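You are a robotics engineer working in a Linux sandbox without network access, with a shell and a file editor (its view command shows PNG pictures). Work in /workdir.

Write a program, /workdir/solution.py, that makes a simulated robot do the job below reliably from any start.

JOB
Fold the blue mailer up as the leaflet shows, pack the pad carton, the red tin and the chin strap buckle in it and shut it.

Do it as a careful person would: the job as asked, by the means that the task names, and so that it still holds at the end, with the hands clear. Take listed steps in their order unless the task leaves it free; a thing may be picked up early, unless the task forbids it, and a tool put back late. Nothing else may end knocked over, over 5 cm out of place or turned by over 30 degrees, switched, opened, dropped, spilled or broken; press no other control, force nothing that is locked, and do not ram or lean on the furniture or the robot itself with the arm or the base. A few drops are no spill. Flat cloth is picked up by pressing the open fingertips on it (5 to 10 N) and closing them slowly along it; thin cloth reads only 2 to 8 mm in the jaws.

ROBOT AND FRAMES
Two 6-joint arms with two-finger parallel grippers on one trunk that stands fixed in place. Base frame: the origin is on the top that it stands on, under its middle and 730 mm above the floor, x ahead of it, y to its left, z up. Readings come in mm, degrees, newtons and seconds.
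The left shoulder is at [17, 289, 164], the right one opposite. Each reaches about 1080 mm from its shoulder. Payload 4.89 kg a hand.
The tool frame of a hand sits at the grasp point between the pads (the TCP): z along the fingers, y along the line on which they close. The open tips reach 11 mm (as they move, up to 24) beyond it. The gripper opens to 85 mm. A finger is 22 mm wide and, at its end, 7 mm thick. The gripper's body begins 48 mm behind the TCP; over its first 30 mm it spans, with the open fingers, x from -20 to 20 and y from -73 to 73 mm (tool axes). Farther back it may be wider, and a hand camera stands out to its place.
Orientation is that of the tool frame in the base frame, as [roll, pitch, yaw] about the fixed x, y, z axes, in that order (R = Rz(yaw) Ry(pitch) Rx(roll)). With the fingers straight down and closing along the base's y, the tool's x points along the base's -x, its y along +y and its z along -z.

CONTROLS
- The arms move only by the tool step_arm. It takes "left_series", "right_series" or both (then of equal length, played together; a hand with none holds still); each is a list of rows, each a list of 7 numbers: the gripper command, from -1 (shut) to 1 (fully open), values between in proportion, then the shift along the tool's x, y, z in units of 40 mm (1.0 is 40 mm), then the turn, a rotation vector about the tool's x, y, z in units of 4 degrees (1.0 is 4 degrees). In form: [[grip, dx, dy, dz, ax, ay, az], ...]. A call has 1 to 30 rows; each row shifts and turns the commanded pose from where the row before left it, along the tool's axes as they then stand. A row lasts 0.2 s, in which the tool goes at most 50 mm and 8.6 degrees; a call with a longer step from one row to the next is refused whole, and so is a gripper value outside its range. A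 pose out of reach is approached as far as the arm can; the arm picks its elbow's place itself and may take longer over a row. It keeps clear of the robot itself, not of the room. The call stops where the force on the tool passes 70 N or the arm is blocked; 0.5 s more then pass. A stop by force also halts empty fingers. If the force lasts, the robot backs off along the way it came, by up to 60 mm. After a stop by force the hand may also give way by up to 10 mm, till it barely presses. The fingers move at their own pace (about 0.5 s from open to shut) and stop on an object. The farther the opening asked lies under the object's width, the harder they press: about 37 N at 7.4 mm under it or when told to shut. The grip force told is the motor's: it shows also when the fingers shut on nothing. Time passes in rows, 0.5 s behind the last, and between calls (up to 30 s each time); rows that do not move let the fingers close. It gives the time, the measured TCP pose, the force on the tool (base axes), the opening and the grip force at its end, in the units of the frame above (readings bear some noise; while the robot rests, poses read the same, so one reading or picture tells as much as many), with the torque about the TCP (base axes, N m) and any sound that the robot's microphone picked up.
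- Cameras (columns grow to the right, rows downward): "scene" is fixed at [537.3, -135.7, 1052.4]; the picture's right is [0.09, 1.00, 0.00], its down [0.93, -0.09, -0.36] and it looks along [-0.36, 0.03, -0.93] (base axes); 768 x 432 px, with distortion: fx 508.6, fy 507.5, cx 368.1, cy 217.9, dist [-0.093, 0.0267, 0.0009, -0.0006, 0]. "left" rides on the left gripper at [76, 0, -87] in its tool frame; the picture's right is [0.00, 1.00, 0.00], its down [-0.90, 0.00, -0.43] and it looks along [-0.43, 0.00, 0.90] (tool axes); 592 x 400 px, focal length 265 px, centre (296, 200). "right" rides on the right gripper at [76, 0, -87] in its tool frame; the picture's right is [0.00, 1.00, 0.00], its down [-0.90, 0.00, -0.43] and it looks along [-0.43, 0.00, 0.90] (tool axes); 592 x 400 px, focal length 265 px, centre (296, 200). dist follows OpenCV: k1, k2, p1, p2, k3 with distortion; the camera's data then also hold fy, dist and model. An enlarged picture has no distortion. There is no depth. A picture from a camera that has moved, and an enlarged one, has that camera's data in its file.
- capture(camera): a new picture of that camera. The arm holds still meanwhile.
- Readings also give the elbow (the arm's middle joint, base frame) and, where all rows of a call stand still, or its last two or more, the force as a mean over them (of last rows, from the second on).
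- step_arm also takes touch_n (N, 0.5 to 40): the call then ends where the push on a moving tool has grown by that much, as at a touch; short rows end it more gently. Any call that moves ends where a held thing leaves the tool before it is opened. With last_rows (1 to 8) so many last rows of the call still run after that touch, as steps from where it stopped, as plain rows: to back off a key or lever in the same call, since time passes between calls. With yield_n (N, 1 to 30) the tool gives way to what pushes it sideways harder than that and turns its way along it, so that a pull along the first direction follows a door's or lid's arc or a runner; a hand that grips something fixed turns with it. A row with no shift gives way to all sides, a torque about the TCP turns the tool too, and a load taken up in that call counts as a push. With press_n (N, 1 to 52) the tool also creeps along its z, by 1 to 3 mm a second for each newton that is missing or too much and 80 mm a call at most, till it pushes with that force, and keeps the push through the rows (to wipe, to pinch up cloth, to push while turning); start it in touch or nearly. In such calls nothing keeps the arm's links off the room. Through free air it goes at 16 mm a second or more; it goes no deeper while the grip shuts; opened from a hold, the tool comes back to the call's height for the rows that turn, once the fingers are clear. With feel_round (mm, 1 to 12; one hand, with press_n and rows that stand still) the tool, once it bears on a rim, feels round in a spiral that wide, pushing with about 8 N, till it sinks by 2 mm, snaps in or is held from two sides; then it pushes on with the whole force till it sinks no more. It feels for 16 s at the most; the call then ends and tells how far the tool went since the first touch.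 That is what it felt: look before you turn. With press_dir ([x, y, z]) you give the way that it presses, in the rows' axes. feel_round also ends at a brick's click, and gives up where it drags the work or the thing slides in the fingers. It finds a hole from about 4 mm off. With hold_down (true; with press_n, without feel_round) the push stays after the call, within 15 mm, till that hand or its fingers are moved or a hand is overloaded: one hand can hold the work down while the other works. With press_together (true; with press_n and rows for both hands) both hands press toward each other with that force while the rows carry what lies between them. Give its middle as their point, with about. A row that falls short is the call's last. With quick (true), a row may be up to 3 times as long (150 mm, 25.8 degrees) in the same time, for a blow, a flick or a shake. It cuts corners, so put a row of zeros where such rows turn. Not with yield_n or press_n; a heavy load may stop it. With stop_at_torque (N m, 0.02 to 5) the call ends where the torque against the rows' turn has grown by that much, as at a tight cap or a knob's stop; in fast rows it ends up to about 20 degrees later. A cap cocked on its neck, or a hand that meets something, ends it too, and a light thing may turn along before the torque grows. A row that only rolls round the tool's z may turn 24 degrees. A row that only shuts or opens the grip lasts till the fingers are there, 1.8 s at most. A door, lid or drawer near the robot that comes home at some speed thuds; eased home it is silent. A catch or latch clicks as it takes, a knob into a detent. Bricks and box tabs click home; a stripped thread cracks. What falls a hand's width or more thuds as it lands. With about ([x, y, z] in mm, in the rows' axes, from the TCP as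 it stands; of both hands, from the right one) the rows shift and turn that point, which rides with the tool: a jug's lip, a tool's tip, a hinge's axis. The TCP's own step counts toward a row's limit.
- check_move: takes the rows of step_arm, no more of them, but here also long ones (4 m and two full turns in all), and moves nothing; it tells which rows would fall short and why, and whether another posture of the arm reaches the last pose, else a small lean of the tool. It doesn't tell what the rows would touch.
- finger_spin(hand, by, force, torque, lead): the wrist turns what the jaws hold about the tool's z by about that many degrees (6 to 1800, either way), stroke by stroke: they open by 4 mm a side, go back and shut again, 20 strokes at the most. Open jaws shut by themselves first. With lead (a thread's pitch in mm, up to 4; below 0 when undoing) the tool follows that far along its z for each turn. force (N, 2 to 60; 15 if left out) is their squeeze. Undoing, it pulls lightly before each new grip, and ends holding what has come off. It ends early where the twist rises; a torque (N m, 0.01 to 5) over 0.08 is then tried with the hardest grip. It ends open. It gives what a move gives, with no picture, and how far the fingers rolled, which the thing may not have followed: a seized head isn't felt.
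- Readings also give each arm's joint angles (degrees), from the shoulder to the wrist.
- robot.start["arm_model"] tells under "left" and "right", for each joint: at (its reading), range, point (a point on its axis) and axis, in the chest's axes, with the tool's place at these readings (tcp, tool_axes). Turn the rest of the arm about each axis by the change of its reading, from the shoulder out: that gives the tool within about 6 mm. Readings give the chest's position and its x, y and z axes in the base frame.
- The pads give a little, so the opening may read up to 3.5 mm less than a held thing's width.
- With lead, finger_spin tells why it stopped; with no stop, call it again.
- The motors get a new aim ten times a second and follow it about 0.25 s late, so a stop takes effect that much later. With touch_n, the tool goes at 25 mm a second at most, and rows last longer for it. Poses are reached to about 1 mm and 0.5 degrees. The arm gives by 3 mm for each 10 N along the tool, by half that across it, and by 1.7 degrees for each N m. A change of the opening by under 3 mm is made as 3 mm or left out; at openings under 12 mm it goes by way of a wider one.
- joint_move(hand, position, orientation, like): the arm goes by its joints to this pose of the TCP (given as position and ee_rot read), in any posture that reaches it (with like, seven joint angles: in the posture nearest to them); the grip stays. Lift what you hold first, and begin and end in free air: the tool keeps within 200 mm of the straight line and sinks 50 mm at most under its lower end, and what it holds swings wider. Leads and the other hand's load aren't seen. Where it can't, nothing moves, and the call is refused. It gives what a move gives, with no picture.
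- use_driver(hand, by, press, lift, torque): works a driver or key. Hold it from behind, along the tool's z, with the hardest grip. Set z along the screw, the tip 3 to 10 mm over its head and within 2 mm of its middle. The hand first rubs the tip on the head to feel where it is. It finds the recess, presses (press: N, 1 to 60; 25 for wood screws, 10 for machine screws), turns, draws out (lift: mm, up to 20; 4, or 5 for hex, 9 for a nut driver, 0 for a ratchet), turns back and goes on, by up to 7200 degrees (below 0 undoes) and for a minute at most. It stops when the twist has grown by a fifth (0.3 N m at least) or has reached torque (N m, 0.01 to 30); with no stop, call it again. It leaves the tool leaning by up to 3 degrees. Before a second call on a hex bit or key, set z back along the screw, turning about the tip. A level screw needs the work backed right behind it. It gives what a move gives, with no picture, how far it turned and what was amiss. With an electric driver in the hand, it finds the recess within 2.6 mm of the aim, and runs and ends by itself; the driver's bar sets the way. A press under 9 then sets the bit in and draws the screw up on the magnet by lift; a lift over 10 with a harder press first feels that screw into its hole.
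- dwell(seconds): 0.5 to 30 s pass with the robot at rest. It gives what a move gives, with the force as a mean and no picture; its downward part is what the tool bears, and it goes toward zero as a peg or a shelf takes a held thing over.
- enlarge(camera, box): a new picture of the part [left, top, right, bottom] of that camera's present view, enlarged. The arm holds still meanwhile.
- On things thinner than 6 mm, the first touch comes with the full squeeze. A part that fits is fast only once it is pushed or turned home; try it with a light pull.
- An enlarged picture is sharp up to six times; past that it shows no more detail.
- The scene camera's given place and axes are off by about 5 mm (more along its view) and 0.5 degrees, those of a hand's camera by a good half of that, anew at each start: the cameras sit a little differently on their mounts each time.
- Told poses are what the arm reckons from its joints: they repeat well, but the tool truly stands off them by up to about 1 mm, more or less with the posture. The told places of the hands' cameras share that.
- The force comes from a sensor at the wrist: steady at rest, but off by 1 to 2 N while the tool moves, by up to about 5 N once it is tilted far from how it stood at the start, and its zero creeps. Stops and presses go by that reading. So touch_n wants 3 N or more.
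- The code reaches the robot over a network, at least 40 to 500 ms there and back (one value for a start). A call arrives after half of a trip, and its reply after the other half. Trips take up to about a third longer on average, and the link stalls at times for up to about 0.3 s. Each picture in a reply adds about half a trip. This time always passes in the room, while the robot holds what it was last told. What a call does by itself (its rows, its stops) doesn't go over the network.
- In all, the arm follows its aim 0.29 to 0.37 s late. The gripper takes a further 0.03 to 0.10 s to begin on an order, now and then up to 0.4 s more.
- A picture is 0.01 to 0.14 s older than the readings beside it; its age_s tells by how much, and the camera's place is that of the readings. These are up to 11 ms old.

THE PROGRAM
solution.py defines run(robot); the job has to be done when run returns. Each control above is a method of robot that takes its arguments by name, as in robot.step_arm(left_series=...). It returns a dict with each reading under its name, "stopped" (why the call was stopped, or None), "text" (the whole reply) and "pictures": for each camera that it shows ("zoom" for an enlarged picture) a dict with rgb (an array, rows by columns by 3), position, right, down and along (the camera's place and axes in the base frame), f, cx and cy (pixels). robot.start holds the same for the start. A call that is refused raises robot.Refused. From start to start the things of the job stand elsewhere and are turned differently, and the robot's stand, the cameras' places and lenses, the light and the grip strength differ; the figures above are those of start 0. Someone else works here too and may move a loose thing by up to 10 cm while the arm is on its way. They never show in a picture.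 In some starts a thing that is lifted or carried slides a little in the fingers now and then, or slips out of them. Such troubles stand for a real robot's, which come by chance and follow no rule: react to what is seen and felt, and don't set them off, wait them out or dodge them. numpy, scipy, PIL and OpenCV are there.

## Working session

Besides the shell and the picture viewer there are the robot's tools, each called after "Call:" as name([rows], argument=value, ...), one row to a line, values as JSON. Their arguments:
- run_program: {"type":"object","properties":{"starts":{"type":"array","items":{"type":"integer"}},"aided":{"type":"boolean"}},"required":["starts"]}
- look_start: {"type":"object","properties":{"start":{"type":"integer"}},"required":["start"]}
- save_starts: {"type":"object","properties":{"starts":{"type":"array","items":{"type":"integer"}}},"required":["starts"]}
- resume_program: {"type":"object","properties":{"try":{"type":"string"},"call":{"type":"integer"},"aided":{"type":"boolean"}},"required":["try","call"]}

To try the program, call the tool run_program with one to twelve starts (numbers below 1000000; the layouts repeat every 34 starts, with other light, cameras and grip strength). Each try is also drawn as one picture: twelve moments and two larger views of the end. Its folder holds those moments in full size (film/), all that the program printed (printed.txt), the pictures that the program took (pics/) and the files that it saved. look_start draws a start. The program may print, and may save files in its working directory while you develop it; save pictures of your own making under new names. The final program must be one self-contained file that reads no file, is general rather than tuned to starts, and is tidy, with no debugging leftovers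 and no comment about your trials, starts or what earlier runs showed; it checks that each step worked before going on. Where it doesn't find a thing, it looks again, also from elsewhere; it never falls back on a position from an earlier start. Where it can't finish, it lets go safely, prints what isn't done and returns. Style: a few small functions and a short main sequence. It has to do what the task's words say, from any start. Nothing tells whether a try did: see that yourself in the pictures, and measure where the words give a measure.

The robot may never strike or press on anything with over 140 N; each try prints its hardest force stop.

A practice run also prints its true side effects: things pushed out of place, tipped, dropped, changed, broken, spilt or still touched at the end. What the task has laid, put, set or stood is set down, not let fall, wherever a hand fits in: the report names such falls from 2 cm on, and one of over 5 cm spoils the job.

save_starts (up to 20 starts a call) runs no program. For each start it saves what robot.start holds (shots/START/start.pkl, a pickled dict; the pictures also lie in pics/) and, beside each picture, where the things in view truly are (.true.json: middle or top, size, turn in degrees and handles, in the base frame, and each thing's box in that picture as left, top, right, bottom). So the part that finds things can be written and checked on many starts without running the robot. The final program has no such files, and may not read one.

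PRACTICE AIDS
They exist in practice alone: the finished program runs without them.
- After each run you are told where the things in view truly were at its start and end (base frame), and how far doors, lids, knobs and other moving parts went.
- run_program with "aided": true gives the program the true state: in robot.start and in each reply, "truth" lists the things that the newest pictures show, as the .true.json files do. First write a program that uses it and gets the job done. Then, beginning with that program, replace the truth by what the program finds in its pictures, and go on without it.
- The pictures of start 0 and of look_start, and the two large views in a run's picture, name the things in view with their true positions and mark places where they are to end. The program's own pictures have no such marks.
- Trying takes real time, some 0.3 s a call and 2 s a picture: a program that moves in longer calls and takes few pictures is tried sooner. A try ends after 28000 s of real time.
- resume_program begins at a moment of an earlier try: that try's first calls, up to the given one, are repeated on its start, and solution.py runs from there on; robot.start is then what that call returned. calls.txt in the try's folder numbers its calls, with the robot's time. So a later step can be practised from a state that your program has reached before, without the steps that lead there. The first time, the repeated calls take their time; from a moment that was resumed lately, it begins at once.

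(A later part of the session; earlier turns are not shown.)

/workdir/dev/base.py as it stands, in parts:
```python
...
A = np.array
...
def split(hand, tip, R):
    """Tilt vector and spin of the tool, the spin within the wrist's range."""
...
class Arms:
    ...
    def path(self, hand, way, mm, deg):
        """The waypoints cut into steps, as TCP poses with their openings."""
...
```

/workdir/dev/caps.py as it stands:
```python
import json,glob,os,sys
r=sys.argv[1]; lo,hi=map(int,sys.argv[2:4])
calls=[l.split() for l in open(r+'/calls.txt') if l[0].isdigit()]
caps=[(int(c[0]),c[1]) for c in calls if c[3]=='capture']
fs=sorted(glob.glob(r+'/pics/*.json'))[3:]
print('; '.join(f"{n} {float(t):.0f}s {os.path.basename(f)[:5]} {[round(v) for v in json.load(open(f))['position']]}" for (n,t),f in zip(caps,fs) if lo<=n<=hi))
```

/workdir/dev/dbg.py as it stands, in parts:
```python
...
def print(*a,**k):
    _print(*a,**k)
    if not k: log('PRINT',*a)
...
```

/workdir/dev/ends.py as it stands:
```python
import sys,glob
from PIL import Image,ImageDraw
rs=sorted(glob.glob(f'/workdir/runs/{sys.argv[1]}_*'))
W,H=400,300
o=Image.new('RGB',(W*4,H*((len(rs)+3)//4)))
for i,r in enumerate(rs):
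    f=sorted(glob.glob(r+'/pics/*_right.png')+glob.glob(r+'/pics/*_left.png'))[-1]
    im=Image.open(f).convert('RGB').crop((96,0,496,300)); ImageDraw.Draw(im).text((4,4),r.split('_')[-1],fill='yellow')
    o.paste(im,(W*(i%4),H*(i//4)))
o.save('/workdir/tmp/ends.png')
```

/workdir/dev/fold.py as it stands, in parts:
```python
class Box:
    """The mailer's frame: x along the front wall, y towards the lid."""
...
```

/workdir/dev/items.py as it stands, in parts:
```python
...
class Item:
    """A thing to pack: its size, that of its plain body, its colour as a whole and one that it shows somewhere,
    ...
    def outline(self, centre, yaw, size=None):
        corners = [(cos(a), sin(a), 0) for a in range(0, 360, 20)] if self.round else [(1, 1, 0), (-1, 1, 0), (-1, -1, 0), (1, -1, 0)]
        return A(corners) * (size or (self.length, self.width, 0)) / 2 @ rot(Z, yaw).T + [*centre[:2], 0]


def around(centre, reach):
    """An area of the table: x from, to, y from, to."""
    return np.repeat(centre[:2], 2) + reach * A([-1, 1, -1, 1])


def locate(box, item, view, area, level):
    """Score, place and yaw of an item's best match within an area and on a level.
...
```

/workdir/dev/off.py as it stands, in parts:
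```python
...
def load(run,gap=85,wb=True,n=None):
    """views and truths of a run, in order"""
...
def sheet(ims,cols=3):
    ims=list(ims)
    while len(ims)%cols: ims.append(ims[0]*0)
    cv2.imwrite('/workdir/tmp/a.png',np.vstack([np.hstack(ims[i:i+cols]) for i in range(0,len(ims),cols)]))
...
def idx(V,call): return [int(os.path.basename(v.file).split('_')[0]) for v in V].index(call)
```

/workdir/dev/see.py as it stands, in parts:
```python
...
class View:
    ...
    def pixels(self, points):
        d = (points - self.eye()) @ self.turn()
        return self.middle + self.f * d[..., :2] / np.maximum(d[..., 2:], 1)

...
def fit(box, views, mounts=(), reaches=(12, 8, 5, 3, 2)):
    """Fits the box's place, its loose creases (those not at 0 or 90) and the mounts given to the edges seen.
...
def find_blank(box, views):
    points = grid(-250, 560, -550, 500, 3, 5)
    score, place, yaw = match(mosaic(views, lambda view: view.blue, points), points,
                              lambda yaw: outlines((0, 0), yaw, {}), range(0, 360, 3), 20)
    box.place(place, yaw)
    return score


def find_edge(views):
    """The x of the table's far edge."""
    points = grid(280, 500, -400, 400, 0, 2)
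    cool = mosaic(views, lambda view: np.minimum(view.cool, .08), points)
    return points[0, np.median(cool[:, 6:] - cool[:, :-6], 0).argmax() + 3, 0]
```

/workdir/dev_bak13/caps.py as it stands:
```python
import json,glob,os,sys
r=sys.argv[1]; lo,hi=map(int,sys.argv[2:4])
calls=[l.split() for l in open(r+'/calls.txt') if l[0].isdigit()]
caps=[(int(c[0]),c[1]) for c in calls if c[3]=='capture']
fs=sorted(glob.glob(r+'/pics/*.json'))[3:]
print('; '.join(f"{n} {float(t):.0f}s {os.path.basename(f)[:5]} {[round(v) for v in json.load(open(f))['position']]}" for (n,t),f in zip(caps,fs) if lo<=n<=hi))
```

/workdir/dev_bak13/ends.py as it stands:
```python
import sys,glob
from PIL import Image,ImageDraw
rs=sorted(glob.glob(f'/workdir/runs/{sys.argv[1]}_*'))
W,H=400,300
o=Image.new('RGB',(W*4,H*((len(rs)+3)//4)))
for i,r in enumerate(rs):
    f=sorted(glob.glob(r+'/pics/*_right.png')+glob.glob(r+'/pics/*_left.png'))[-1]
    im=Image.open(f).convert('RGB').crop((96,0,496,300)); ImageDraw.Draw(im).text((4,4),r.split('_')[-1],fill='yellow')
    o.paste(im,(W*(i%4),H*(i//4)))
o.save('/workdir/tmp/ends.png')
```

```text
truly, at the end (base frame, mm): blue mailer middle [310.0, -49.0, 2.0], turned -76.0 degrees; pad carton middle [324.0, -99.0, 12.0], turned -164.0 degrees; blue mailer inside top [314.0, -48.0, 3.0], turned -76.0 degrees; red tin middle [318.0, 10.0, 12.0], turned 145.0 degrees; chin strap buckle middle [298.0, -40.0, 11.0], turned -163.0 degrees; blue mailer right wall top middle [331.0, -137.0, 65.0], turned to 85.1 degrees (shut 90.0, open 0.0); blue mailer right outer wall middle [332.0, -140.0, 33.0], turned to 89.6 degrees (shut 90.0, open 0.0); blue mailer right lid wing middle [330.0, -128.0, 39.0], turned to 90.3 degrees (shut 90.0, open 0.0); blue mailer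 right inner wall middle [330.0, -133.0, 34.0], turned to 94.3 degrees (shut 90.0, open 0.0); blue mailer right front ear middle [300.0, -144.0, 32.0], turned to 89.5 degrees (shut 90.0, open 0.0); blue mailer lid middle [310.0, -49.0, 62.0], turned to 91.5 degrees (shut 90.0, open 0.0); blue mailer left wall top middle [288.0, 39.0, 65.0], turned to 89.2 degrees (shut 90.0, open 0.0); blue mailer back wall middle [364.0, -35.0, 33.0], turned to 90.9 degrees (shut 90.0, open 0.0); blue mailer left outer wall middle [287.0, 42.0, 33.0], turned to 89.6 degrees (shut 90.0, open 0.0); blue mailer tuck flap middle [257.0, -62.0, 32.0], turned to 88.1 degrees (shut 90.0, open 0.0); blue mailer front wall middle [254.0, -63.0, 33.0], turned to 89.3 degrees (shut 90.0, open 0.0)
truly, parts that move: blue mailer left front ear turns from 90 (shut) to 0 (open) degrees: -0 at the start, -25 to 145.9 on the way, 89.5 at the end; blue mailer front wall turns from 90 (shut) to 0 (open) degrees: 0 at the start, 0 to 145.5 on the way, 89.3 at the end; blue mailer left outer wall turns from 90 (shut) to 0 (open) degrees: -0 at the start, -0.1 to 90.4 on the way, 89.6 at the end; blue mailer left wall top turns from 90 (shut) to 0 (open) degrees: 0 at the start, -0.7 to 99.4 on the way, 89.2 at the end; blue mailer left inner wall turns from 90 (shut) to 0 (open) degrees: 0 at the start, 0 to 107.1 on the way, 90.2 at the end; blue mailer right front ear turns from 90 (shut) to 0 (open) degrees: -0 at the start, -25 to 143.5 on the way, 89.5 at the end; blue mailer right inner wall turns from 90 (shut) to 0 (open) degrees: 0 at the start, 0 to 109.4 on the way, 94.3 at the end; blue mailer right wall top turns from 90 (shut) to 0 (open) degrees: 0 at the start, 0 to 98.4 on the way, 85.1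 at the end
The mailer is folded, packed and shut.

start 496: the program ran to its end; ended at 1024 s after 404 calls; force stops 0; side effects: none; picture: runs/098_start496/film.png
truly, at the start (base frame, mm): blue mailer middle [248.0, -29.0, 2.0], turned 102.0 degrees; pad carton middle [223.0, -367.0, 9.0], turned 79.0 degrees; blue mailer inside top [244.0, -30.0, 3.0], turned 102.0 degrees; red tin middle [248.0, 305.0, 9.0], turned 160.0 degrees; vice screw bar middle [380.0, 528.0, 216.0], turned to -0.0 degrees (shut 0.0, open 200.0); blue mailer left front ear middle [357.0, -123.0, 2.0], turned to -0.0 degrees (shut 90.0, open 0.0); vice jaw middle [380.0, 603.0, 240.0], slid to -0.0 (shut 0.0, open 80.0); blue mailer front wall middle [334.0, -11.0, 2.0], turned to 0.0 degrees (shut 90.0, open 0.0); blue mailer left inner wall middle [289.0, -219.0, 2.0], turned to 0.0 degrees (shut 90.0, open 0.0); blue mailer left wall top middle [282.0, -186.0, 2.0], turned to 0.0 degrees (shut 90.0, open 0.0); blue mailer left outer wall middle [274.0, -151.0, 2.0], turned to -0.0 degrees (shut 90.0, open 0.0)
truly, at the end (base frame, mm): blue mailer middle [263.0, -52.0, 2.0], turned -76.0 degrees; pad carton middle [276.0, -101.0, 12.0], turned -161.0 degrees; blue mailer inside top [266.0, -51.0, 3.0], turned -76.0 degrees; red tin middle [269.0, 10.0, 12.0], turned 77.0 degrees; chin strap buckle middle [254.0, -41.0, 11.0], turned -165.0 degrees; vice screw bar middle [380.0, 528.0, 216.0], turned to -0.0 degrees (shut 0.0, open 200.0); blue mailer right wall top middle [284.0, -139.0, 65.0], turned to 88.0 degrees (shut 90.0, open 0.0); vice jaw middle [380.0, 603.0, 240.0], slid to -0.0 (shut 0.0, open 80.0); blue mailer right outer wall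 middle [285.0, -142.0, 33.0], turned to 89.6 degrees (shut 90.0, open 0.0); blue mailer right lid wing middle [283.0, -130.0, 39.0], turned to 92.1 degrees (shut 90.0, open 0.0); blue mailer right inner wall middle [283.0, -135.0, 34.0], turned to 91.3 degrees (shut 90.0, open 0.0); blue mailer right front ear middle [253.0, -147.0, 32.0], turned to 89.5 degrees (shut 90.0, open 0.0); blue mailer lid middle [263.0, -51.0, 62.0], turned to 91.5 degrees (shut 90.0, open 0.0); blue mailer back wall middle [317.0, -38.0, 33.0], turned to 90.9 degrees (shut 90.0, open 0.0); blue mailer left wall top middle [241.0, 36.0, 65.0], turned to 88.4 degrees (shut 90.0, open 0.0); blue mailer tuck flap middle [210.0, -64.0, 32.0], turned to 88.1 degrees (shut 90.0, open 0.0)
truly, parts that move: vice screw bar turns from 0 (shut) to 200 (open) degrees: -0 at the start, -0 to -0 on the way, -0 at the end; blue mailer left front ear turns from 90 (shut) to 0 (open) degrees: -0 at the start, -25.5 to 144.3 on the way, 89.5 at the end; vice jaw slides from 0 (shut) to 80 (open) mm: -0 at the start, -0 to -0 on the way, -0 at the end; blue mailer front wall turns from 90 (shut) to 0 (open) degrees: 0 at the start, 0 to 145.7 on the way, 89.4 at the end; blue mailer left inner wall turns from 90 (shut) to 0 (open) degrees: 0 at the start, 0 to 107.3 on the way, 90.9 at the end; blue mailer left wall top turns from 90 (shut) to 0 (open) degrees: 0 at the start, -0.8 to 99.5 on the way, 88.4 at the end; blue mailer left outer wall turns from 90 (shut) to 0 (open) degrees: -0 at the start, -0 to 90.4 on the way, 89.6 at the end; blue mailer right front ear turns from 90 (shut) to 0 (open) degrees: -0 at the start, -25.5 to 147.7 on the way, 89.5 at the end
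The mailer is folded, packed and shut.

start 497: the program ran to its end; ended at 1075 s after 422 calls; force stops 0; side effects: none; picture: runs/098_start497/film.png
truly, at the start (base frame, mm): blue mailer middle [229.0, -31.0, 2.0], turned 70.0 degrees; pad carton middle [251.0, -427.0, 9.0], turned -90.0 degrees; blue mailer inside top [225.0, -30.0, 3.0], turned 70.0 degrees; chin strap buckle middle [92.0, 267.0, 8.0], turned -121.0 degrees; blue mailer right inner wall middle [296.0, 151.0, 2.0], turned to 0.0 degrees (shut 90.0, open 0.0); blue mailer right front ear middle [350.0, 46.0, 2.0], turned to -0.0 degrees (shut 90.0, open 0.0); blue mailer right wall top middle [285.0, 119.0, 2.0], turned to 0.0 degrees (shut 90.0, open 0.0); blue mailer front wall middle [311.0, -62.0, 2.0], turned to 0.0 degrees (shut 90.0, open 0.0); blue mailer left front ear middle [270.0, -169.0, 2.0], turned to -0.0 degrees (shut 90.0, open 0.0); blue mailer right outer wall middle [272.0, 86.0, 2.0], turned to -0.0 degrees (shut 90.0, open 0.0)
truly, at the end (base frame, mm): blue mailer middle [261.0, -51.0, 2.0], turned -76.0 degrees; pad carton middle [271.0, -102.0, 12.0], turned 18.0 degrees; blue mailer inside top [265.0, -50.0, 3.0], turned -76.0 degrees; red tin middle [270.0, 8.0, 12.0], turned 117.0 degrees; chin strap buckle middle [251.0, -42.0, 11.0], turned 13.0 degrees; blue mailer right wall top middle [282.0, -139.0, 65.0], turned to 87.1 degrees (shut 90.0, open 0.0); blue mailer right outer wall middle [283.0, -142.0, 33.0], turned to 89.6 degrees (shut 90.0, open 0.0); blue mailer right lid wing middle [282.0, -131.0, 39.0], turned to 90.3 degrees (shut 90.0, open 0.0); blue mailer right inner wall middle [282.0, -135.0, 34.0], turned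 to 92.3 degrees (shut 90.0, open 0.0); blue mailer right front ear middle [252.0, -146.0, 32.0], turned to 89.5 degrees (shut 90.0, open 0.0); blue mailer lid middle [261.0, -51.0, 62.0], turned to 91.5 degrees (shut 90.0, open 0.0); blue mailer back wall middle [315.0, -38.0, 33.0], turned to 90.9 degrees (shut 90.0, open 0.0); blue mailer left wall top middle [239.0, 36.0, 65.0], turned to 87.7 degrees (shut 90.0, open 0.0); blue mailer tuck flap middle [209.0, -64.0, 32.0], turned to 88.1 degrees (shut 90.0, open 0.0); blue mailer front wall middle [206.0, -65.0, 33.0], turned to 89.4 degrees (shut 90.0, open 0.0); blue mailer left outer wall middle [239.0, 39.0, 33.0], turned to 89.6 degrees (shut 90.0, open 0.0)
truly, parts that move: blue mailer right inner wall turns from 90 (shut) to 0 (open) degrees: 0 at the start, 0 to 109.6 on the way, 92.3 at the end; blue mailer right front ear turns from 90 (shut) to 0 (open) degrees: -0 at the start, -27.1 to 144.8 on the way, 89.5 at the end; blue mailer right wall top turns from 90 (shut) to 0 (open) degrees: 0 at the start, 0 to 98.4 on the way, 87.1 at the end; blue mailer front wall turns from 90 (shut) to 0 (open) degrees: 0 at the start, 0 to 146.2 on the way, 89.4 at the end; blue mailer left front ear turns from 90 (shut) to 0 (open) degrees: -0 at the start, -27.1 to 144.5 on the way, 89.5 at the end; blue mailer right outer wall turns from 90 (shut) to 0 (open) degrees: -0 at the start, -0 to 90.4 on the way, 89.6 at the end; blue mailer right back ear turns from 90 (shut) to 0 (open) degrees: 0 at the start, -41.7 to 145.1 on the way, 89.5 at the end; blue mailer right lid wing turns from 90 (shut) to 0 (open) degrees: 0 at the start, -1.5 to 156.7 on the way, 90.3 at the end
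The mailer is folded, packed and shut.

start 498: the program ran to its end; ended at 1027 s after 422 calls; force stops 0; side effects: none; picture: runs/098_start498/film.png
truly, at the start (base frame, mm): blue mailer middle [198.0, -20.0, 2.0], turned 117.0 degrees; pad carton middle [247.0, -378.0, 9.0], turned -39.0 degrees; blue mailer inside top [194.0, -22.0, 3.0], turned 117.0 degrees; blue mailer left front ear middle [328.0, -82.0, 2.0], turned to -0.0 degrees (shut 90.0, open 0.0); blue mailer left inner wall middle [287.0, -193.0, 2.0], turned to 0.0 degrees (shut 90.0, open 0.0); blue mailer left wall top middle [272.0, -162.0, 2.0], turned to 0.0 degrees (shut 90.0, open 0.0); blue mailer left outer wall middle [255.0, -131.0, 2.0], turned to -0.0 degrees (shut 90.0, open 0.0); blue mailer front wall middle [276.0, 20.0, 2.0], turned to 0.0 degrees (shut 90.0, open 0.0)
truly, at the end (base frame, mm): blue mailer middle [263.0, -52.0, 2.0], turned -76.0 degrees; pad carton middle [275.0, -102.0, 12.0], turned -161.0 degrees; blue mailer inside top [267.0, -51.0, 3.0], turned -76.0 degrees; red tin middle [273.0, 9.0, 12.0], turned -178.0 degrees; chin strap buckle middle [251.0, -43.0, 11.0], turned 15.0 degrees; blue mailer right wall top middle [285.0, -139.0, 65.0], turned to 89.3 degrees (shut 90.0, open 0.0); blue mailer right outer wall middle [286.0, -143.0, 33.0], turned to 89.6 degrees (shut 90.0, open 0.0); blue mailer right lid wing middle [284.0, -130.0, 39.0], turned to 91.8 degrees (shut 90.0, open 0.0); blue mailer right inner wall middle [284.0, -136.0, 34.0], turned to 90.1 degrees (shut 90.0, open 0.0); blue mailer right front ear middle [254.0, -147.0, 32.0], turned to 89.5 degrees (shut 90.0, open 0.0); blue mailer lid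 middle [264.0, -52.0, 62.0], turned to 91.5 degrees (shut 90.0, open 0.0); blue mailer back wall middle [317.0, -38.0, 33.0], turned to 90.9 degrees (shut 90.0, open 0.0); blue mailer left wall top middle [241.0, 36.0, 65.0], turned to 87.7 degrees (shut 90.0, open 0.0); blue mailer tuck flap middle [211.0, -65.0, 32.0], turned to 88.1 degrees (shut 90.0, open 0.0); blue mailer front wall middle [208.0, -66.0, 33.0], turned to 89.4 degrees (shut 90.0, open 0.0); blue mailer left outer wall middle [240.0, 39.0, 33.0], turned to 89.6 degrees (shut 90.0, open 0.0)
truly, parts that move: blue mailer left front ear turns from 90 (shut) to 0 (open) degrees: -0 at the start, -22.1 to 144.3 on the way, 89.5 at the end; blue mailer left inner wall turns from 90 (shut) to 0 (open) degrees: 0 at the start, 0 to 108.8 on the way, 91.6 at the end; blue mailer left wall top turns from 90 (shut) to 0 (open) degrees: 0 at the start, -0.7 to 99.5 on the way, 87.7 at the end; blue mailer left outer wall turns from 90 (shut) to 0 (open) degrees: -0 at the start, -0.1 to 90.4 on the way, 89.6 at the end; blue mailer front wall turns from 90 (shut) to 0 (open) degrees: 0 at the start, 0 to 144.5 on the way, 89.4 at the end; blue mailer right front ear turns from 90 (shut) to 0 (open) degrees: -0 at the start, -22.1 to 144.7 on the way, 89.5 at the end; blue mailer right outer wall turns from 90 (shut) to 0 (open) degrees: -0 at the start, -0 to 90.4 on the way, 89.6 at the end; blue mailer right wall top turns from 90 (shut) to 0 (open) degrees: 0 at the start, 0 to 99.2 on the way, 89.3 at the end
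The mailer is folded, packed and shut.

start 499: the program ran to its end; ended at 1119 s after 461 calls; force stops 0; side effects: none; picture: runs/098_start499/film.png
truly, at the start (base frame, mm): blue mailer middle [224.0, -164.0, 2.0], turned 70.0 degrees; pad carton middle [318.0, -388.0, 9.0], turned -154.0 degrees; blue mailer inside top [220.0, -163.0, 3.0], turned 70.0 degrees; red tin middle [186.0, 114.0, 9.0], turned -8.0 degrees; chin strap buckle middle [305.0, 251.0, 8.0], turned 45.0 degrees; blue mailer right front ear middle [344.0, -85.0, 2.0], turned to -0.0 degrees (shut 90.0, open 0.0); blue mailer right inner wall middle [289.0, 19.0, 2.0], turned to 0.0 degrees (shut 90.0, open 0.0); blue mailer left front ear middle [267.0, -301.0, 2.0], turned to -0.0 degrees (shut 90.0, open 0.0); blue mailer right wall top middle [278.0, -13.0, 2.0], turned to 0.0 degrees (shut 90.0, open 0.0); vice screw bar middle [430.0, 428.0, 216.0], turned to -0.0 degrees (shut 0.0, open 200.0); blue mailer right outer wall middle [266.0, -46.0, 2.0], turned to -0.0 degrees (shut 90.0, open 0.0); blue mailer front wall middle [307.0, -193.0, 2.0], turned to 0.0 degrees (shut 90.0, open 0.0); blue mailer left outer wall middle [182.0, -282.0, 2.0], turned to -0.0 degrees (shut 90.0, open 0.0)
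truly, at the end (base frame, mm): blue mailer middle [308.0, -50.0, 2.0], turned -76.0 degrees; pad carton middle [319.0, -101.0, 12.0], turned 15.0 degrees; blue mailer inside top [312.0, -49.0, 3.0], turned -76.0 degrees; red tin middle [316.0, 9.0, 12.0], turned -125.0 degrees; chin strap buckle middle [299.0, -41.0, 11.0], turned -166.0 degrees; vice screw bar middle [430.0, 428.0, 216.0], turned to -0.0 degrees (shut 0.0, open 200.0); vice jaw middle [430.0, 503.0, 240.0], slid to -0.0 (shut 0.0, open 80.0); blue mailer right wall top middle [330.0, -137.0, 65.0], turned to 85.0 degrees (shut 90.0, open 0.0); blue mailer right outer wall middle [331.0, -141.0, 33.0], turned to 89.6 degrees (shut 90.0, open 0.0); blue mailer right lid wing middle [329.0, -129.0, 39.0], turned to 90.0 degrees (shut 90.0, open 0.0); blue mailer right inner wall middle [329.0, -134.0, 34.0], turned to 94.3 degrees (shut 90.0, open 0.0); blue mailer right front ear middle [299.0, -145.0, 32.0], turned to 89.5 degrees (shut 90.0, open 0.0); blue mailer lid middle [309.0, -50.0, 62.0], turned to 91.5 degrees (shut 90.0, open 0.0); blue mailer left wall top middle [287.0, 38.0, 65.0], turned to 88.5 degrees (shut 90.0, open 0.0); blue mailer back wall middle [363.0, -36.0, 33.0], turned to 90.9 degrees (shut 90.0, open 0.0); blue mailer left outer wall middle [286.0, 41.0, 33.0], turned to 89.6 degrees (shut 90.0, open 0.0)
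truly, parts that move: blue mailer right front ear turns from 90 (shut) to 0 (open) degrees: -0 at the start, -26.9 to 144.6 on the way, 89.5 at the end; blue mailer right inner wall turns from 90 (shut) to 0 (open) degrees: 0 at the start, 0 to 110.1 on the way, 94.3 at the end; blue mailer left front ear turns from 90 (shut) to 0 (open) degrees: -0 at the start, -26.9 to 145 on the way, 89.5 at the end; blue mailer right wall top turns from 90 (shut) to 0 (open) degrees: 0 at the start, 0 to 98.6 on the way, 85 at the end; vice screw bar turns from 0 (shut) to 200 (open) degrees: -0 at the start, -0 to -0 on the way, -0 at the end; blue mailer right outer wall turns from 90 (shut) to 0 (open) degrees: -0 at the start, -0 to 90.4 on the way, 89.6 at the end; blue mailer front wall turns from 90 (shut) to 0 (open) degrees: 0 at the start, 0 to 146.1 on the way, 89.4 at the end; blue mailer left outer wall turns from 90 (shut) to 0 (open) degrees: -0 at the start, -0 to 90.4 on the way, 89.6 at the end
The chin strap buckle has slipped from the fingers.
The mailer is folded, packed and shut.

start 500: the program ran to its end; ended at 975 s after 407 calls; force stops 0; side effects: none; picture: runs/098_start500/film.png
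truly, at the start (base frame, mm): blue mailer middle [262.0, -208.0, 2.0], turned 51.0 degrees; pad carton middle [286.0, -461.0, 9.0], turned 51.0 degrees; blue mailer inside top [259.0, -206.0, 3.0], turned 51.0 degrees; red tin middle [290.0, 193.0, 9.0], turned -86.0 degrees; chin strap buckle middle [234.0, 94.0, 8.0], turned -95.0 degrees; blue mailer left front ear middle [257.0, -352.0, 2.0], turned to -0.0 degrees (shut 90.0, open 0.0); blue mailer right inner wall middle [385.0, -58.0, 2.0], turned to 0.0 degrees (shut 90.0, open 0.0); blue mailer front wall middle [330.0, -264.0, 2.0], turned to 0.0 degrees (shut 90.0, open 0.0); blue mailer right wall top middle [363.0, -84.0, 2.0], turned to 0.0 degrees (shut 90.0, open 0.0); blue mailer right front ear middle [402.0, -174.0, 2.0], turned to -0.0 degrees (shut 90.0, open 0.0); blue mailer right outer wall middle [341.0, -111.0, 2.0], turned to -0.0 degrees (shut 90.0, open 0.0); vice screw bar middle [430.0, 378.0, 216.0], turned to -0.0 degrees (shut 0.0, open 200.0); blue mailer left outer wall middle [183.0, -305.0, 2.0], turned to -0.0 degrees (shut 90.0, open 0.0); blue mailer left wall top middle [161.0, -332.0, 2.0], turned to 0.0 degrees (shut 90.0, open 0.0); blue mailer left inner wall middle [140.0, -359.0, 2.0], turned to 0.0 degrees (shut 90.0, open 0.0); blue mailer right back ear middle [268.0, -65.0, 2.0], turned to 0.0 degrees (shut 90.0, open 0.0)
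truly, at the end (base frame, mm): blue mailer middle [309.0, -52.0, 2.0], turned -76.0 degrees; pad carton middle [319.0, -101.0, 12.0], turned -162.0 degrees; blue mailer inside top [313.0, -51.0, 3.0], turned -76.0 degrees; red tin middle [317.0, 9.0, 12.0], turned 118.0 degrees; chin strap buckle middle [297.0, -43.0, 11.0], turned 15.0 degrees; vice screw bar middle [430.0, 378.0, 216.0], turned to -0.0 degrees (shut 0.0, open 200.0); blue mailer right wall top middle [330.0, -139.0, 65.0], turned to 87.0 degrees (shut 90.0, open 0.0); blue mailer right outer wall middle [331.0, -142.0, 33.0], turned to 89.6 degrees (shut 90.0, open 0.0); blue mailer right lid wing middle [330.0, -131.0, 39.0], turned to 90.8 degrees (shut 90.0, open 0.0); blue mailer right inner wall middle [330.0, -135.0, 34.0], turned to 92.4 degrees (shut 90.0, open 0.0); blue mailer right front ear middle [300.0, -147.0, 32.0], turned to 89.5 degrees (shut 90.0, open 0.0); blue mailer lid middle [309.0, -52.0, 62.0], turned to 91.5 degrees (shut 90.0, open 0.0); blue mailer back wall middle [363.0, -38.0, 33.0], turned to 90.9 degrees (shut 90.0, open 0.0); blue mailer left wall top middle [287.0, 36.0, 65.0], turned to 88.2 degrees (shut 90.0, open 0.0); blue mailer tuck flap middle [257.0, -65.0, 32.0], turned to 88.1 degrees (shut 90.0, open 0.0); blue mailer front wall middle [254.0, -65.0, 33.0], turned to 89.3 degrees (shut 90.0, open 0.0)
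truly, parts that move: blue mailer left front ear turns from 90 (shut) to 0 (open) degrees: -0 at the start, -27.9 to 144.8 on the way, 89.5 at the end; blue mailer right inner wall turns from 90 (shut) to 0 (open) degrees: 0 at the start, 0 to 109.8 on the way, 92.4 at the end; blue mailer front wall turns from 90 (shut) to 0 (open) degrees: 0 at the start, 0 to 146.9 on the way, 89.3 at the end; blue mailer right wall top turns from 90 (shut) to 0 (open) degrees: 0 at the start, 0 to 98.9 on the way, 87 at the end; blue mailer right front ear turns from 90 (shut) to 0 (open) degrees: -0 at the start, -27.9 to 146.2 on the way, 89.5 at the end; blue mailer right outer wall turns from 90 (shut) to 0 (open) degrees: -0 at the start, -0 to 90.4 on the way, 89.6 at the end; vice screw bar turns from 0 (shut) to 200 (open) degrees: -0 at the start, -0 to -0 on the way, -0 at the end; blue mailer left outer wall turns from 90 (shut) to 0 (open) degrees: -0 at the start, -0 to 90.4 on the way, 89.6 at the end
The mailer is folded, packed and shut.
```

```bash
cd /workdir && cp -r dev dev_bak14 && python3 dev/ends.py 098; cat dev/lid.py; grep -n "" runs/098_start492/calls.txt | awk 'NR>130 && NR<260' | awk '{printf "%s %s %s; ", $1,$2,substr($4,1,4)}'; python3 dev/caps.py runs/098_start492 0 600
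```

```text
def lid_point(lid, tuck=0, reach=0, off=0):
    """A point of the tuck, by the lid's angle from upright, the tuck's own and the way along and off it."""
    way = lambda angle: Z * cos(angle) - Y * sin(angle)
    return A([0, 58.3, 63.8]) + 110.8 * way(lid) + reach * way(lid + tuck) + off * way(lid + tuck - 90)


def present(arms, box, side):
    """One hand turns a side of the box to the other hand and holds the box there."""
    hand = box.hand(side)
    stand_off(arms, hand)
    turn_box(arms, box, other(hand), box.stand(lid=True), -58 if side > 0 else -128)
    arms.press(other(hand), -Z, 8, *[arms.here(other(hand))] * 5, hold_down=True)
    look(arms, box, hand)


def fold_tuck(arms, box, side):
    """Takes the tuck by its end and turns it over."""
    hand = box.hand(side)
    def at(angle, gap=0):
        return box.at(lid_point(-2, angle, 21) + side * 52 * X, rot(X, angle - 2) @ tool(-side * X * cos(18) - Z * sin(18), Z), gap)
    present(arms, box, side)
    travel(arms, hand, drawn_back(at(0, 30), 70), 240)
    arms.go(hand, at(0, 30), mm=20)
    arms.go(hand, at(0), at(0)); show(arms,box,'tuck gripped',hand[0])
    arms.go(hand, *[at(a) for a in range(10, 121, 10)], deg=5); show(arms,box,'tuck top',hand[0])
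    arms.wait(3)
    arms.go(hand, *[at(a) for a in range(110, 69, -10)], deg=5)
    arms.go(hand, *[at(70, 25)] * 3, drawn_back(at(70, 25), 110), mm=20)


def fold_wing(arms, box, side):
    """Sweeps a wing round with one finger and squeezes it against the lid, which the other backs."""
    hand, R = box.hand(side), tool(-side * X * cos(30) - Z * sin(30), Z)
    def at(out, ahead, gap=50):
        """The waypoint by the leading finger's pad, measured from the wing's crease."""
        return box.at(A([side * (82.4 + out), 60.5 - ahead + gap / 2, 120]) - 11 * R[:, 0], R, gap)
    arc = lambda a: at(40 * cos(a) + 1.5 * sin(a), 40 * sin(a) - 7.5 * (a < 90) - 1.5 * cos(a))
    present(arms, box, side)
    travel(arms, hand, at(36, -22), HIGH)
    arms.go(hand, *[arc(a) for a in (0, 15, 30, 45, 60, 70, 85, 95, 110, 125)], at(-42, 33, 38), mm=6); show(arms,box,'wing',hand[0])
    arms.go(hand, *[at(-42, 19, 20.5)] * 3)
    arms.wait(4); show(arms,box,'wing top',hand[0])
    arms.go(hand, at(-42, 33, 38), at(-42, 33, 38), arc(125), arc(110), at(15, 40), above(at(20, 40), 200), mm=12)


def shut_lid(arms, box, side):
    """One finger pushes the lid down while the other leads the tuck in behind the front wall."""
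    hand, R = box.hand(side), tool(-Z, side * X)
    def at(lid, tuck, behind, clear=0):
        rear, front = lid_point(lid, 0, -behind, 1.5), lid_point(lid, tuck, 28, 1.5)
        return box.at((rear + front) / 2 + side * 15 * X, tool(np.cross(X, front - rear), side * X), np.linalg.norm(front - rear) + clear)
    top = lambda lid: box.at(lid_point(lid, 0, -20, 1.5) + side * 15 * X - 25 * Y, R, 50)
    for wing in (-1, 1):
        if box.seen['wing', wing] < 86:
            fold_wing(arms, box, wing)
    stand_off(arms, hand)
    if abs(box.yaw + 76) > 5:
        turn_box(arms, box, other(hand), box.stand(lid=True), -76)
    look(arms, box, other(hand))
    hold(arms, other(hand), box.at([-side * 98, -15, 70], lean(-side * X, 18, -side * X)), 35); show(arms,box,'ridge held')
    look(arms, box, hand)
    if min(box.seen['wing', wing] for wing in (-1, 1)) < 86:
        raise Failed('a wing stands out')
    travel(arms, hand, drawn_back(at(-2, 67, 12, 14), 25), 240)
    arms.go(hand, drawn_back(at(-2, 67, 12, 14), 3), mm=6); show(arms,box,'over',hand[0])
    way = ((5, 70, 12), (15, 72, 14), (30, 80, 18), (42, 92, 22), (52, 106, 26), (58, 114, 28), (64, 112, 26), (69, 107, 23), (73, 101, 20))
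    box.angles = {**box.angles, 'lid': 13}
    if arms.go(hand, *[at(*p) for p in way], top(73), top(80), top(87), mm=5, deg=4, touch_n=14):
        raise Failed('the lid meets something')
    show(arms,box,'down',hand[0])
    press_lid(arms, box, side)


def press_lid(arms, box, side):
    """Presses on the lid's front edge and feels that it has come down between the side walls."""
    hand = box.hand(side)
    travel(arms, hand, box.at([side * 15, -42, 76], tool(-Z, side * X)), 110)
    for newtons in (6, 12):
        arms.press(hand, -Z, newtons, *[arms.here(hand)] * 10); show(arms,box,'pressed',hand[0])
    if arms.tip(hand)[2] > 65:
        raise Failed('the lid stands proud')
    leave(arms, hand, 15 * Z, 70 * Z)
131:131 363.0 step; 132:132 365.1 step; 133:133 366.6 step; 134:134 367.9 step; 135:135 374.8 step; 136:136 375.9 step; 137:137 381.7 dwel; 138:138 384.6 step; 139:139 385.9 step; 140:140 387.6 step; 141:141 389.5 step; 142:142 390.9 step; 143:143 393.0 step; 144:144 395.9 step; 145:145 398.2 step; 146:146 398.4 capt; 147:147 404.4 step; 148:148 405.9 step; 149:149 407.8 step; 150:150 410.5 step; 151:151 410.8 capt; 152:152 415.4 step; 153:153 416.9 step; 154:154 418.2 step; 155:155 423.3 step; 156:156 429.0 dwel; 157:157 431.6 step; 158:158 432.9 step; 159:159 435.0 step; 160:160 436.5 step; 161:161 437.8 step; 162:162 444.7 step; 163:163 445.8 step; 164:164 451.6 dwel; 165:165 454.5 step; 166:166 455.9 step; 167:167 457.6 step; 168:168 459.9 step; 169:169 461.3 step; 170:170 463.4 step; 171:171 467.3 step; 172:172 470.0 step; 173:173 470.2 capt; 174:174 475.6 step; 175:175 477.2 step; 176:176 478.7 step; 177:177 480.2 step; 178:178 485.7 step; 179:179 489.5 dwel; 180:180 492.5 step; 181:181 494.8 step; 182:182 496.8 step; 183:183 499.1 step; 184:184 499.3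 capt; 185:185 504.2 step; 186:186 505.9 step; 187:187 508.2 step; 188:188 509.9 step; 189:189 511.0 step; 190:190 514.5 step; 191:191 514.8 capt; 192:192 519.5 step; 193:193 521.0 step; 194:194 526.7 step; 195:195 528.5 step; 196:196 531.8 step; 197:197 535.5 step; 198:198 539.2 step; 199:199 540.6 step; 200:200 542.9 step; 201:201 544.7 step; 202:202 547.2 step; 203:203 549.7 step; 204:204 550.8 step; 205:205 552.1 step; 206:206 553.6 step; 207:207 556.5 step; 208:208 557.8 step; 209:209 559.6 step; 210:210 561.5 step; 211:211 564.1 step; 212:212 566.0 step; 213:213 568.9 step; 214:214 571.2 step; 215:215 571.4 capt; 216:216 576.8 step; 217:217 578.4 step; 218:218 579.9 step; 219:219 581.4 step; 220:220 586.0 step; 221:221 588.5 step; 222:222 590.2 step; 223:223 594.2 step; 224:224 597.0 step; 225:225 597.2 capt; 226:226 599.4 step; 227:227 599.6 capt; 228:228 601.8 step; 229:229 602.0 capt; 230:230 603.8 step; 231:231 604.1 capt; 232:232 607.3 step; 233:233 612.0 step; 234:234 613.6 step; 235:235 615.1 step; 236:236 616.6 step; 237:237 617.9 step; 238:238 620.4 step; 239:239 622.1 step; 240:240 625.8 step; 241:241 626.0 capt; 242:242 630.9 step; 243:243 632.4 step; 244:244 634.0 step; 245:245 635.5 step; 246:246 641.0 step; 247:247 644.7 dwel; 248:248 647.7 step; 249:249 650.0 step; 250:250 651.9 step; 251:251 654.6 step; 252:252 654.9 capt; 253:253 659.6 step; 254:254 661.1 step; 255:255 666.8 step; 256:256 668.5 step; 257:257 671.8 step; 258:258 675.6 step; 259:259 679.3 step; 3 7s 004_l [290, 51, 381]; 5 11s 006_l [234, 20, 281]; 7 15s 009_l [261, 97, 351]; 9 18s 011_l [502, 208, 403]; 11 22s 014_r [290, -130, 382]; 13 27s 016_r [233, -99, 282]; 15 31s 019_r [259, -176, 352]; 17 34s 021_r [502, -286, 404]; 23 63s 030_l [397, 272, 174]; 31 78s 040_l [360, 301, 175];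 38 100s 050_l [176, 180, 175]; 49 130s 064_l [182, 177, 175]; 56 153s 074_r [326, -130, 348]; 84 220s 108_r [326, -128, 348]; 94 247s 119_r [290, -132, 348]; 118 328s 148_r [292, -129, 348]; 124 341s 154_r [290, -130, 348]; 146 398s 179_r [289, -131, 347]; 151 411s 185_l [255, -18, 347]; 173 470s 209_l [255, -20, 347]; 184 499s 221_r [292, -132, 348]; 191 515s 229_r [293, -132, 348]; 215 571s 255_r [293, -131, 347]; 225 597s 266_l [257, -18, 348]; 227 600s 268_l [276, -12, 377]; 229 602s 270_l [257, -18, 348]; 231 604s 272_l [241, -21, 348]; 241 626s 283_r [291, -132, 347]; 252 655s 294_l [254, -17, 347]; 275 713s 319_l [256, -19, 347]; 281 729s 325_r [266, -230, 120]; 287 743s 332_l [256, -18, 347]; 290 749s 335_r [292, -130, 346]; 293 756s 338_l [302, 36, 381]; 295 760s 340_l [246, 4, 382]; 297 764s 342_l [272, 81, 382]; 299 768s 344_l [514, 192, 404]; 301 772s 346_r [302, -115, 381]; 303 776s 349_r [245, -84, 380]; 305 780s 351_r [271, -160, 381]; 307 784s 353_r [514, -270, 402]; 313 807s 359_r [267, -229, 121]; 319 822s 366_l [256, -17, 347]; 322 827s 369_r [294, -130, 347]; 325 835s 372_l [302, 35, 382]; 327 839s 374_l [245, 5, 382]; 329 843s 376_l [272, 81, 382]; 331 846s 378_l [514, 192, 404]; 333 850s 380_r [303, -115, 381]; 335 855s 382_r [246, -84, 382]; 337 858s 384_r [273, -160, 382]; 339 862s 387_r [515, -271, 403]; 344 882s 392_r [212, -342, 208]; 352 899s 400_r [361, -274, 209]; 357 910s 406_r [252, -199, 172]; 372 945s 421_r [292, -130, 348]; 378 961s 428_l [361, 302, 174]; 394 1000s 444_l [257, -18, 347]; 398 1008s 448_l [101, 130, 207]; 406 1026s 457_l [213, 107, 208]; 411 1040s 462_l [277, 223, 176]; 423 1070s 475_l [256, -16, 346]; 432 1090s 484_l [304, 30, 346]; 445 1129s 498_l [304, 27, 347]; 453 1147s 506_r [297, -124, 345]; 468 1189s 522_r [297,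 -127, 347]; 477 1206s 531_r [295, -128, 347]; 490 1245s 545_r [296, -124, 347]; 500 1268s 555_l [244, -6, 347]; 505 1279s 560_r [271, -120, 347]; 522 1323s 578_r [423, -82, 324]
```

View /workdir/tmp/ends.png

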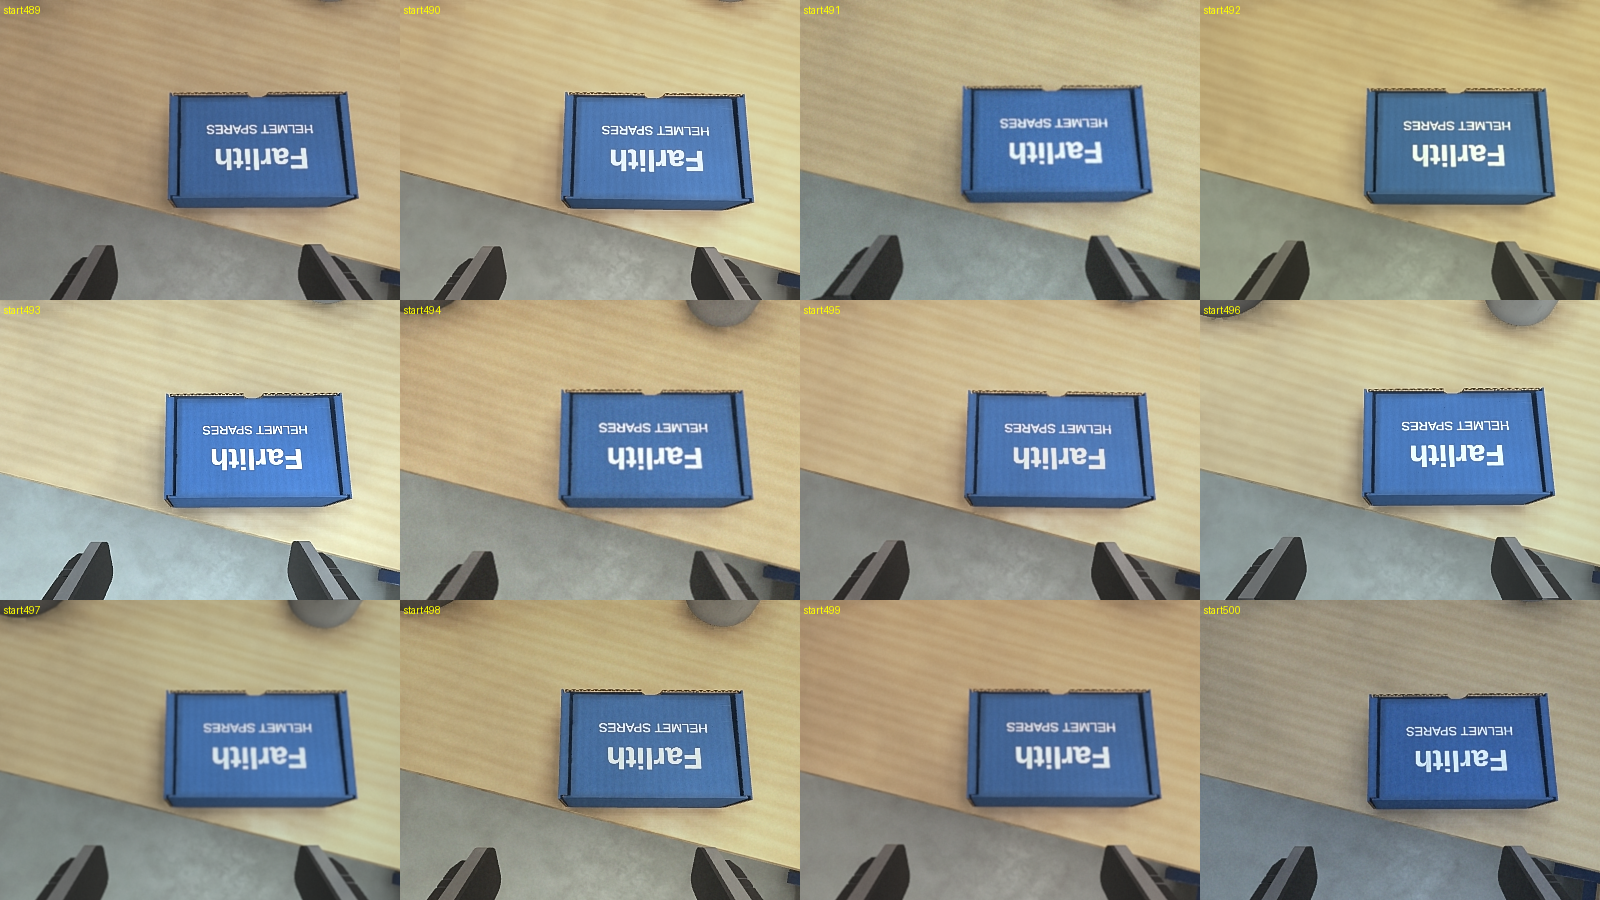

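```bash
cd /workdir && cat > tmp/v2.py <<'E'
import sys; sys.path.insert(0,'/workdir/dev')
from off import *
V,M=load(sys.argv[1]); box=Box(); find_blank(box,V[:8]); fit(box,V[:8],list(M.values())); box.edge=find_edge(V[:8])
it={'c':Item('pad carton', 80, 48, (80, 48, 17), 'white', 'orange'),'t':Item('red tin', 44, 44, (44, 44, 17), 'red', 'red'),'b':Item('chin strap buckle', 67, 37, (62, 30, 13), 'black', 'orange')}[sys.argv[2]]
c=A(sys.argv[3].split(','),float); ims=[]
for n in map(int,sys.argv[4:]):
    v=V[idx(V,n)]; s,p,y=locate(box,it,v,around(c,120),0); print(n,round(s,2),p,y)
    im=cv2.imread(v.file); cv2.polylines(im,[v.pixels(it.outline(p,y)).astype('i4')],True,(0,0,255))
    ims+= [im, cv2.cvtColor((getattr(v,it.colour)*(.6+.4*v.clear)*255).astype('u1'),cv2.COLOR_GRAY2BGR)]
sheet(ims,2)
E
python3 tmp/v2.py 098_start492 c 193,-385 325 392
```

```text
325 0.41 [ 209. -386.] 68.5
392 0.81 [ 194. -385.] 154.0
```

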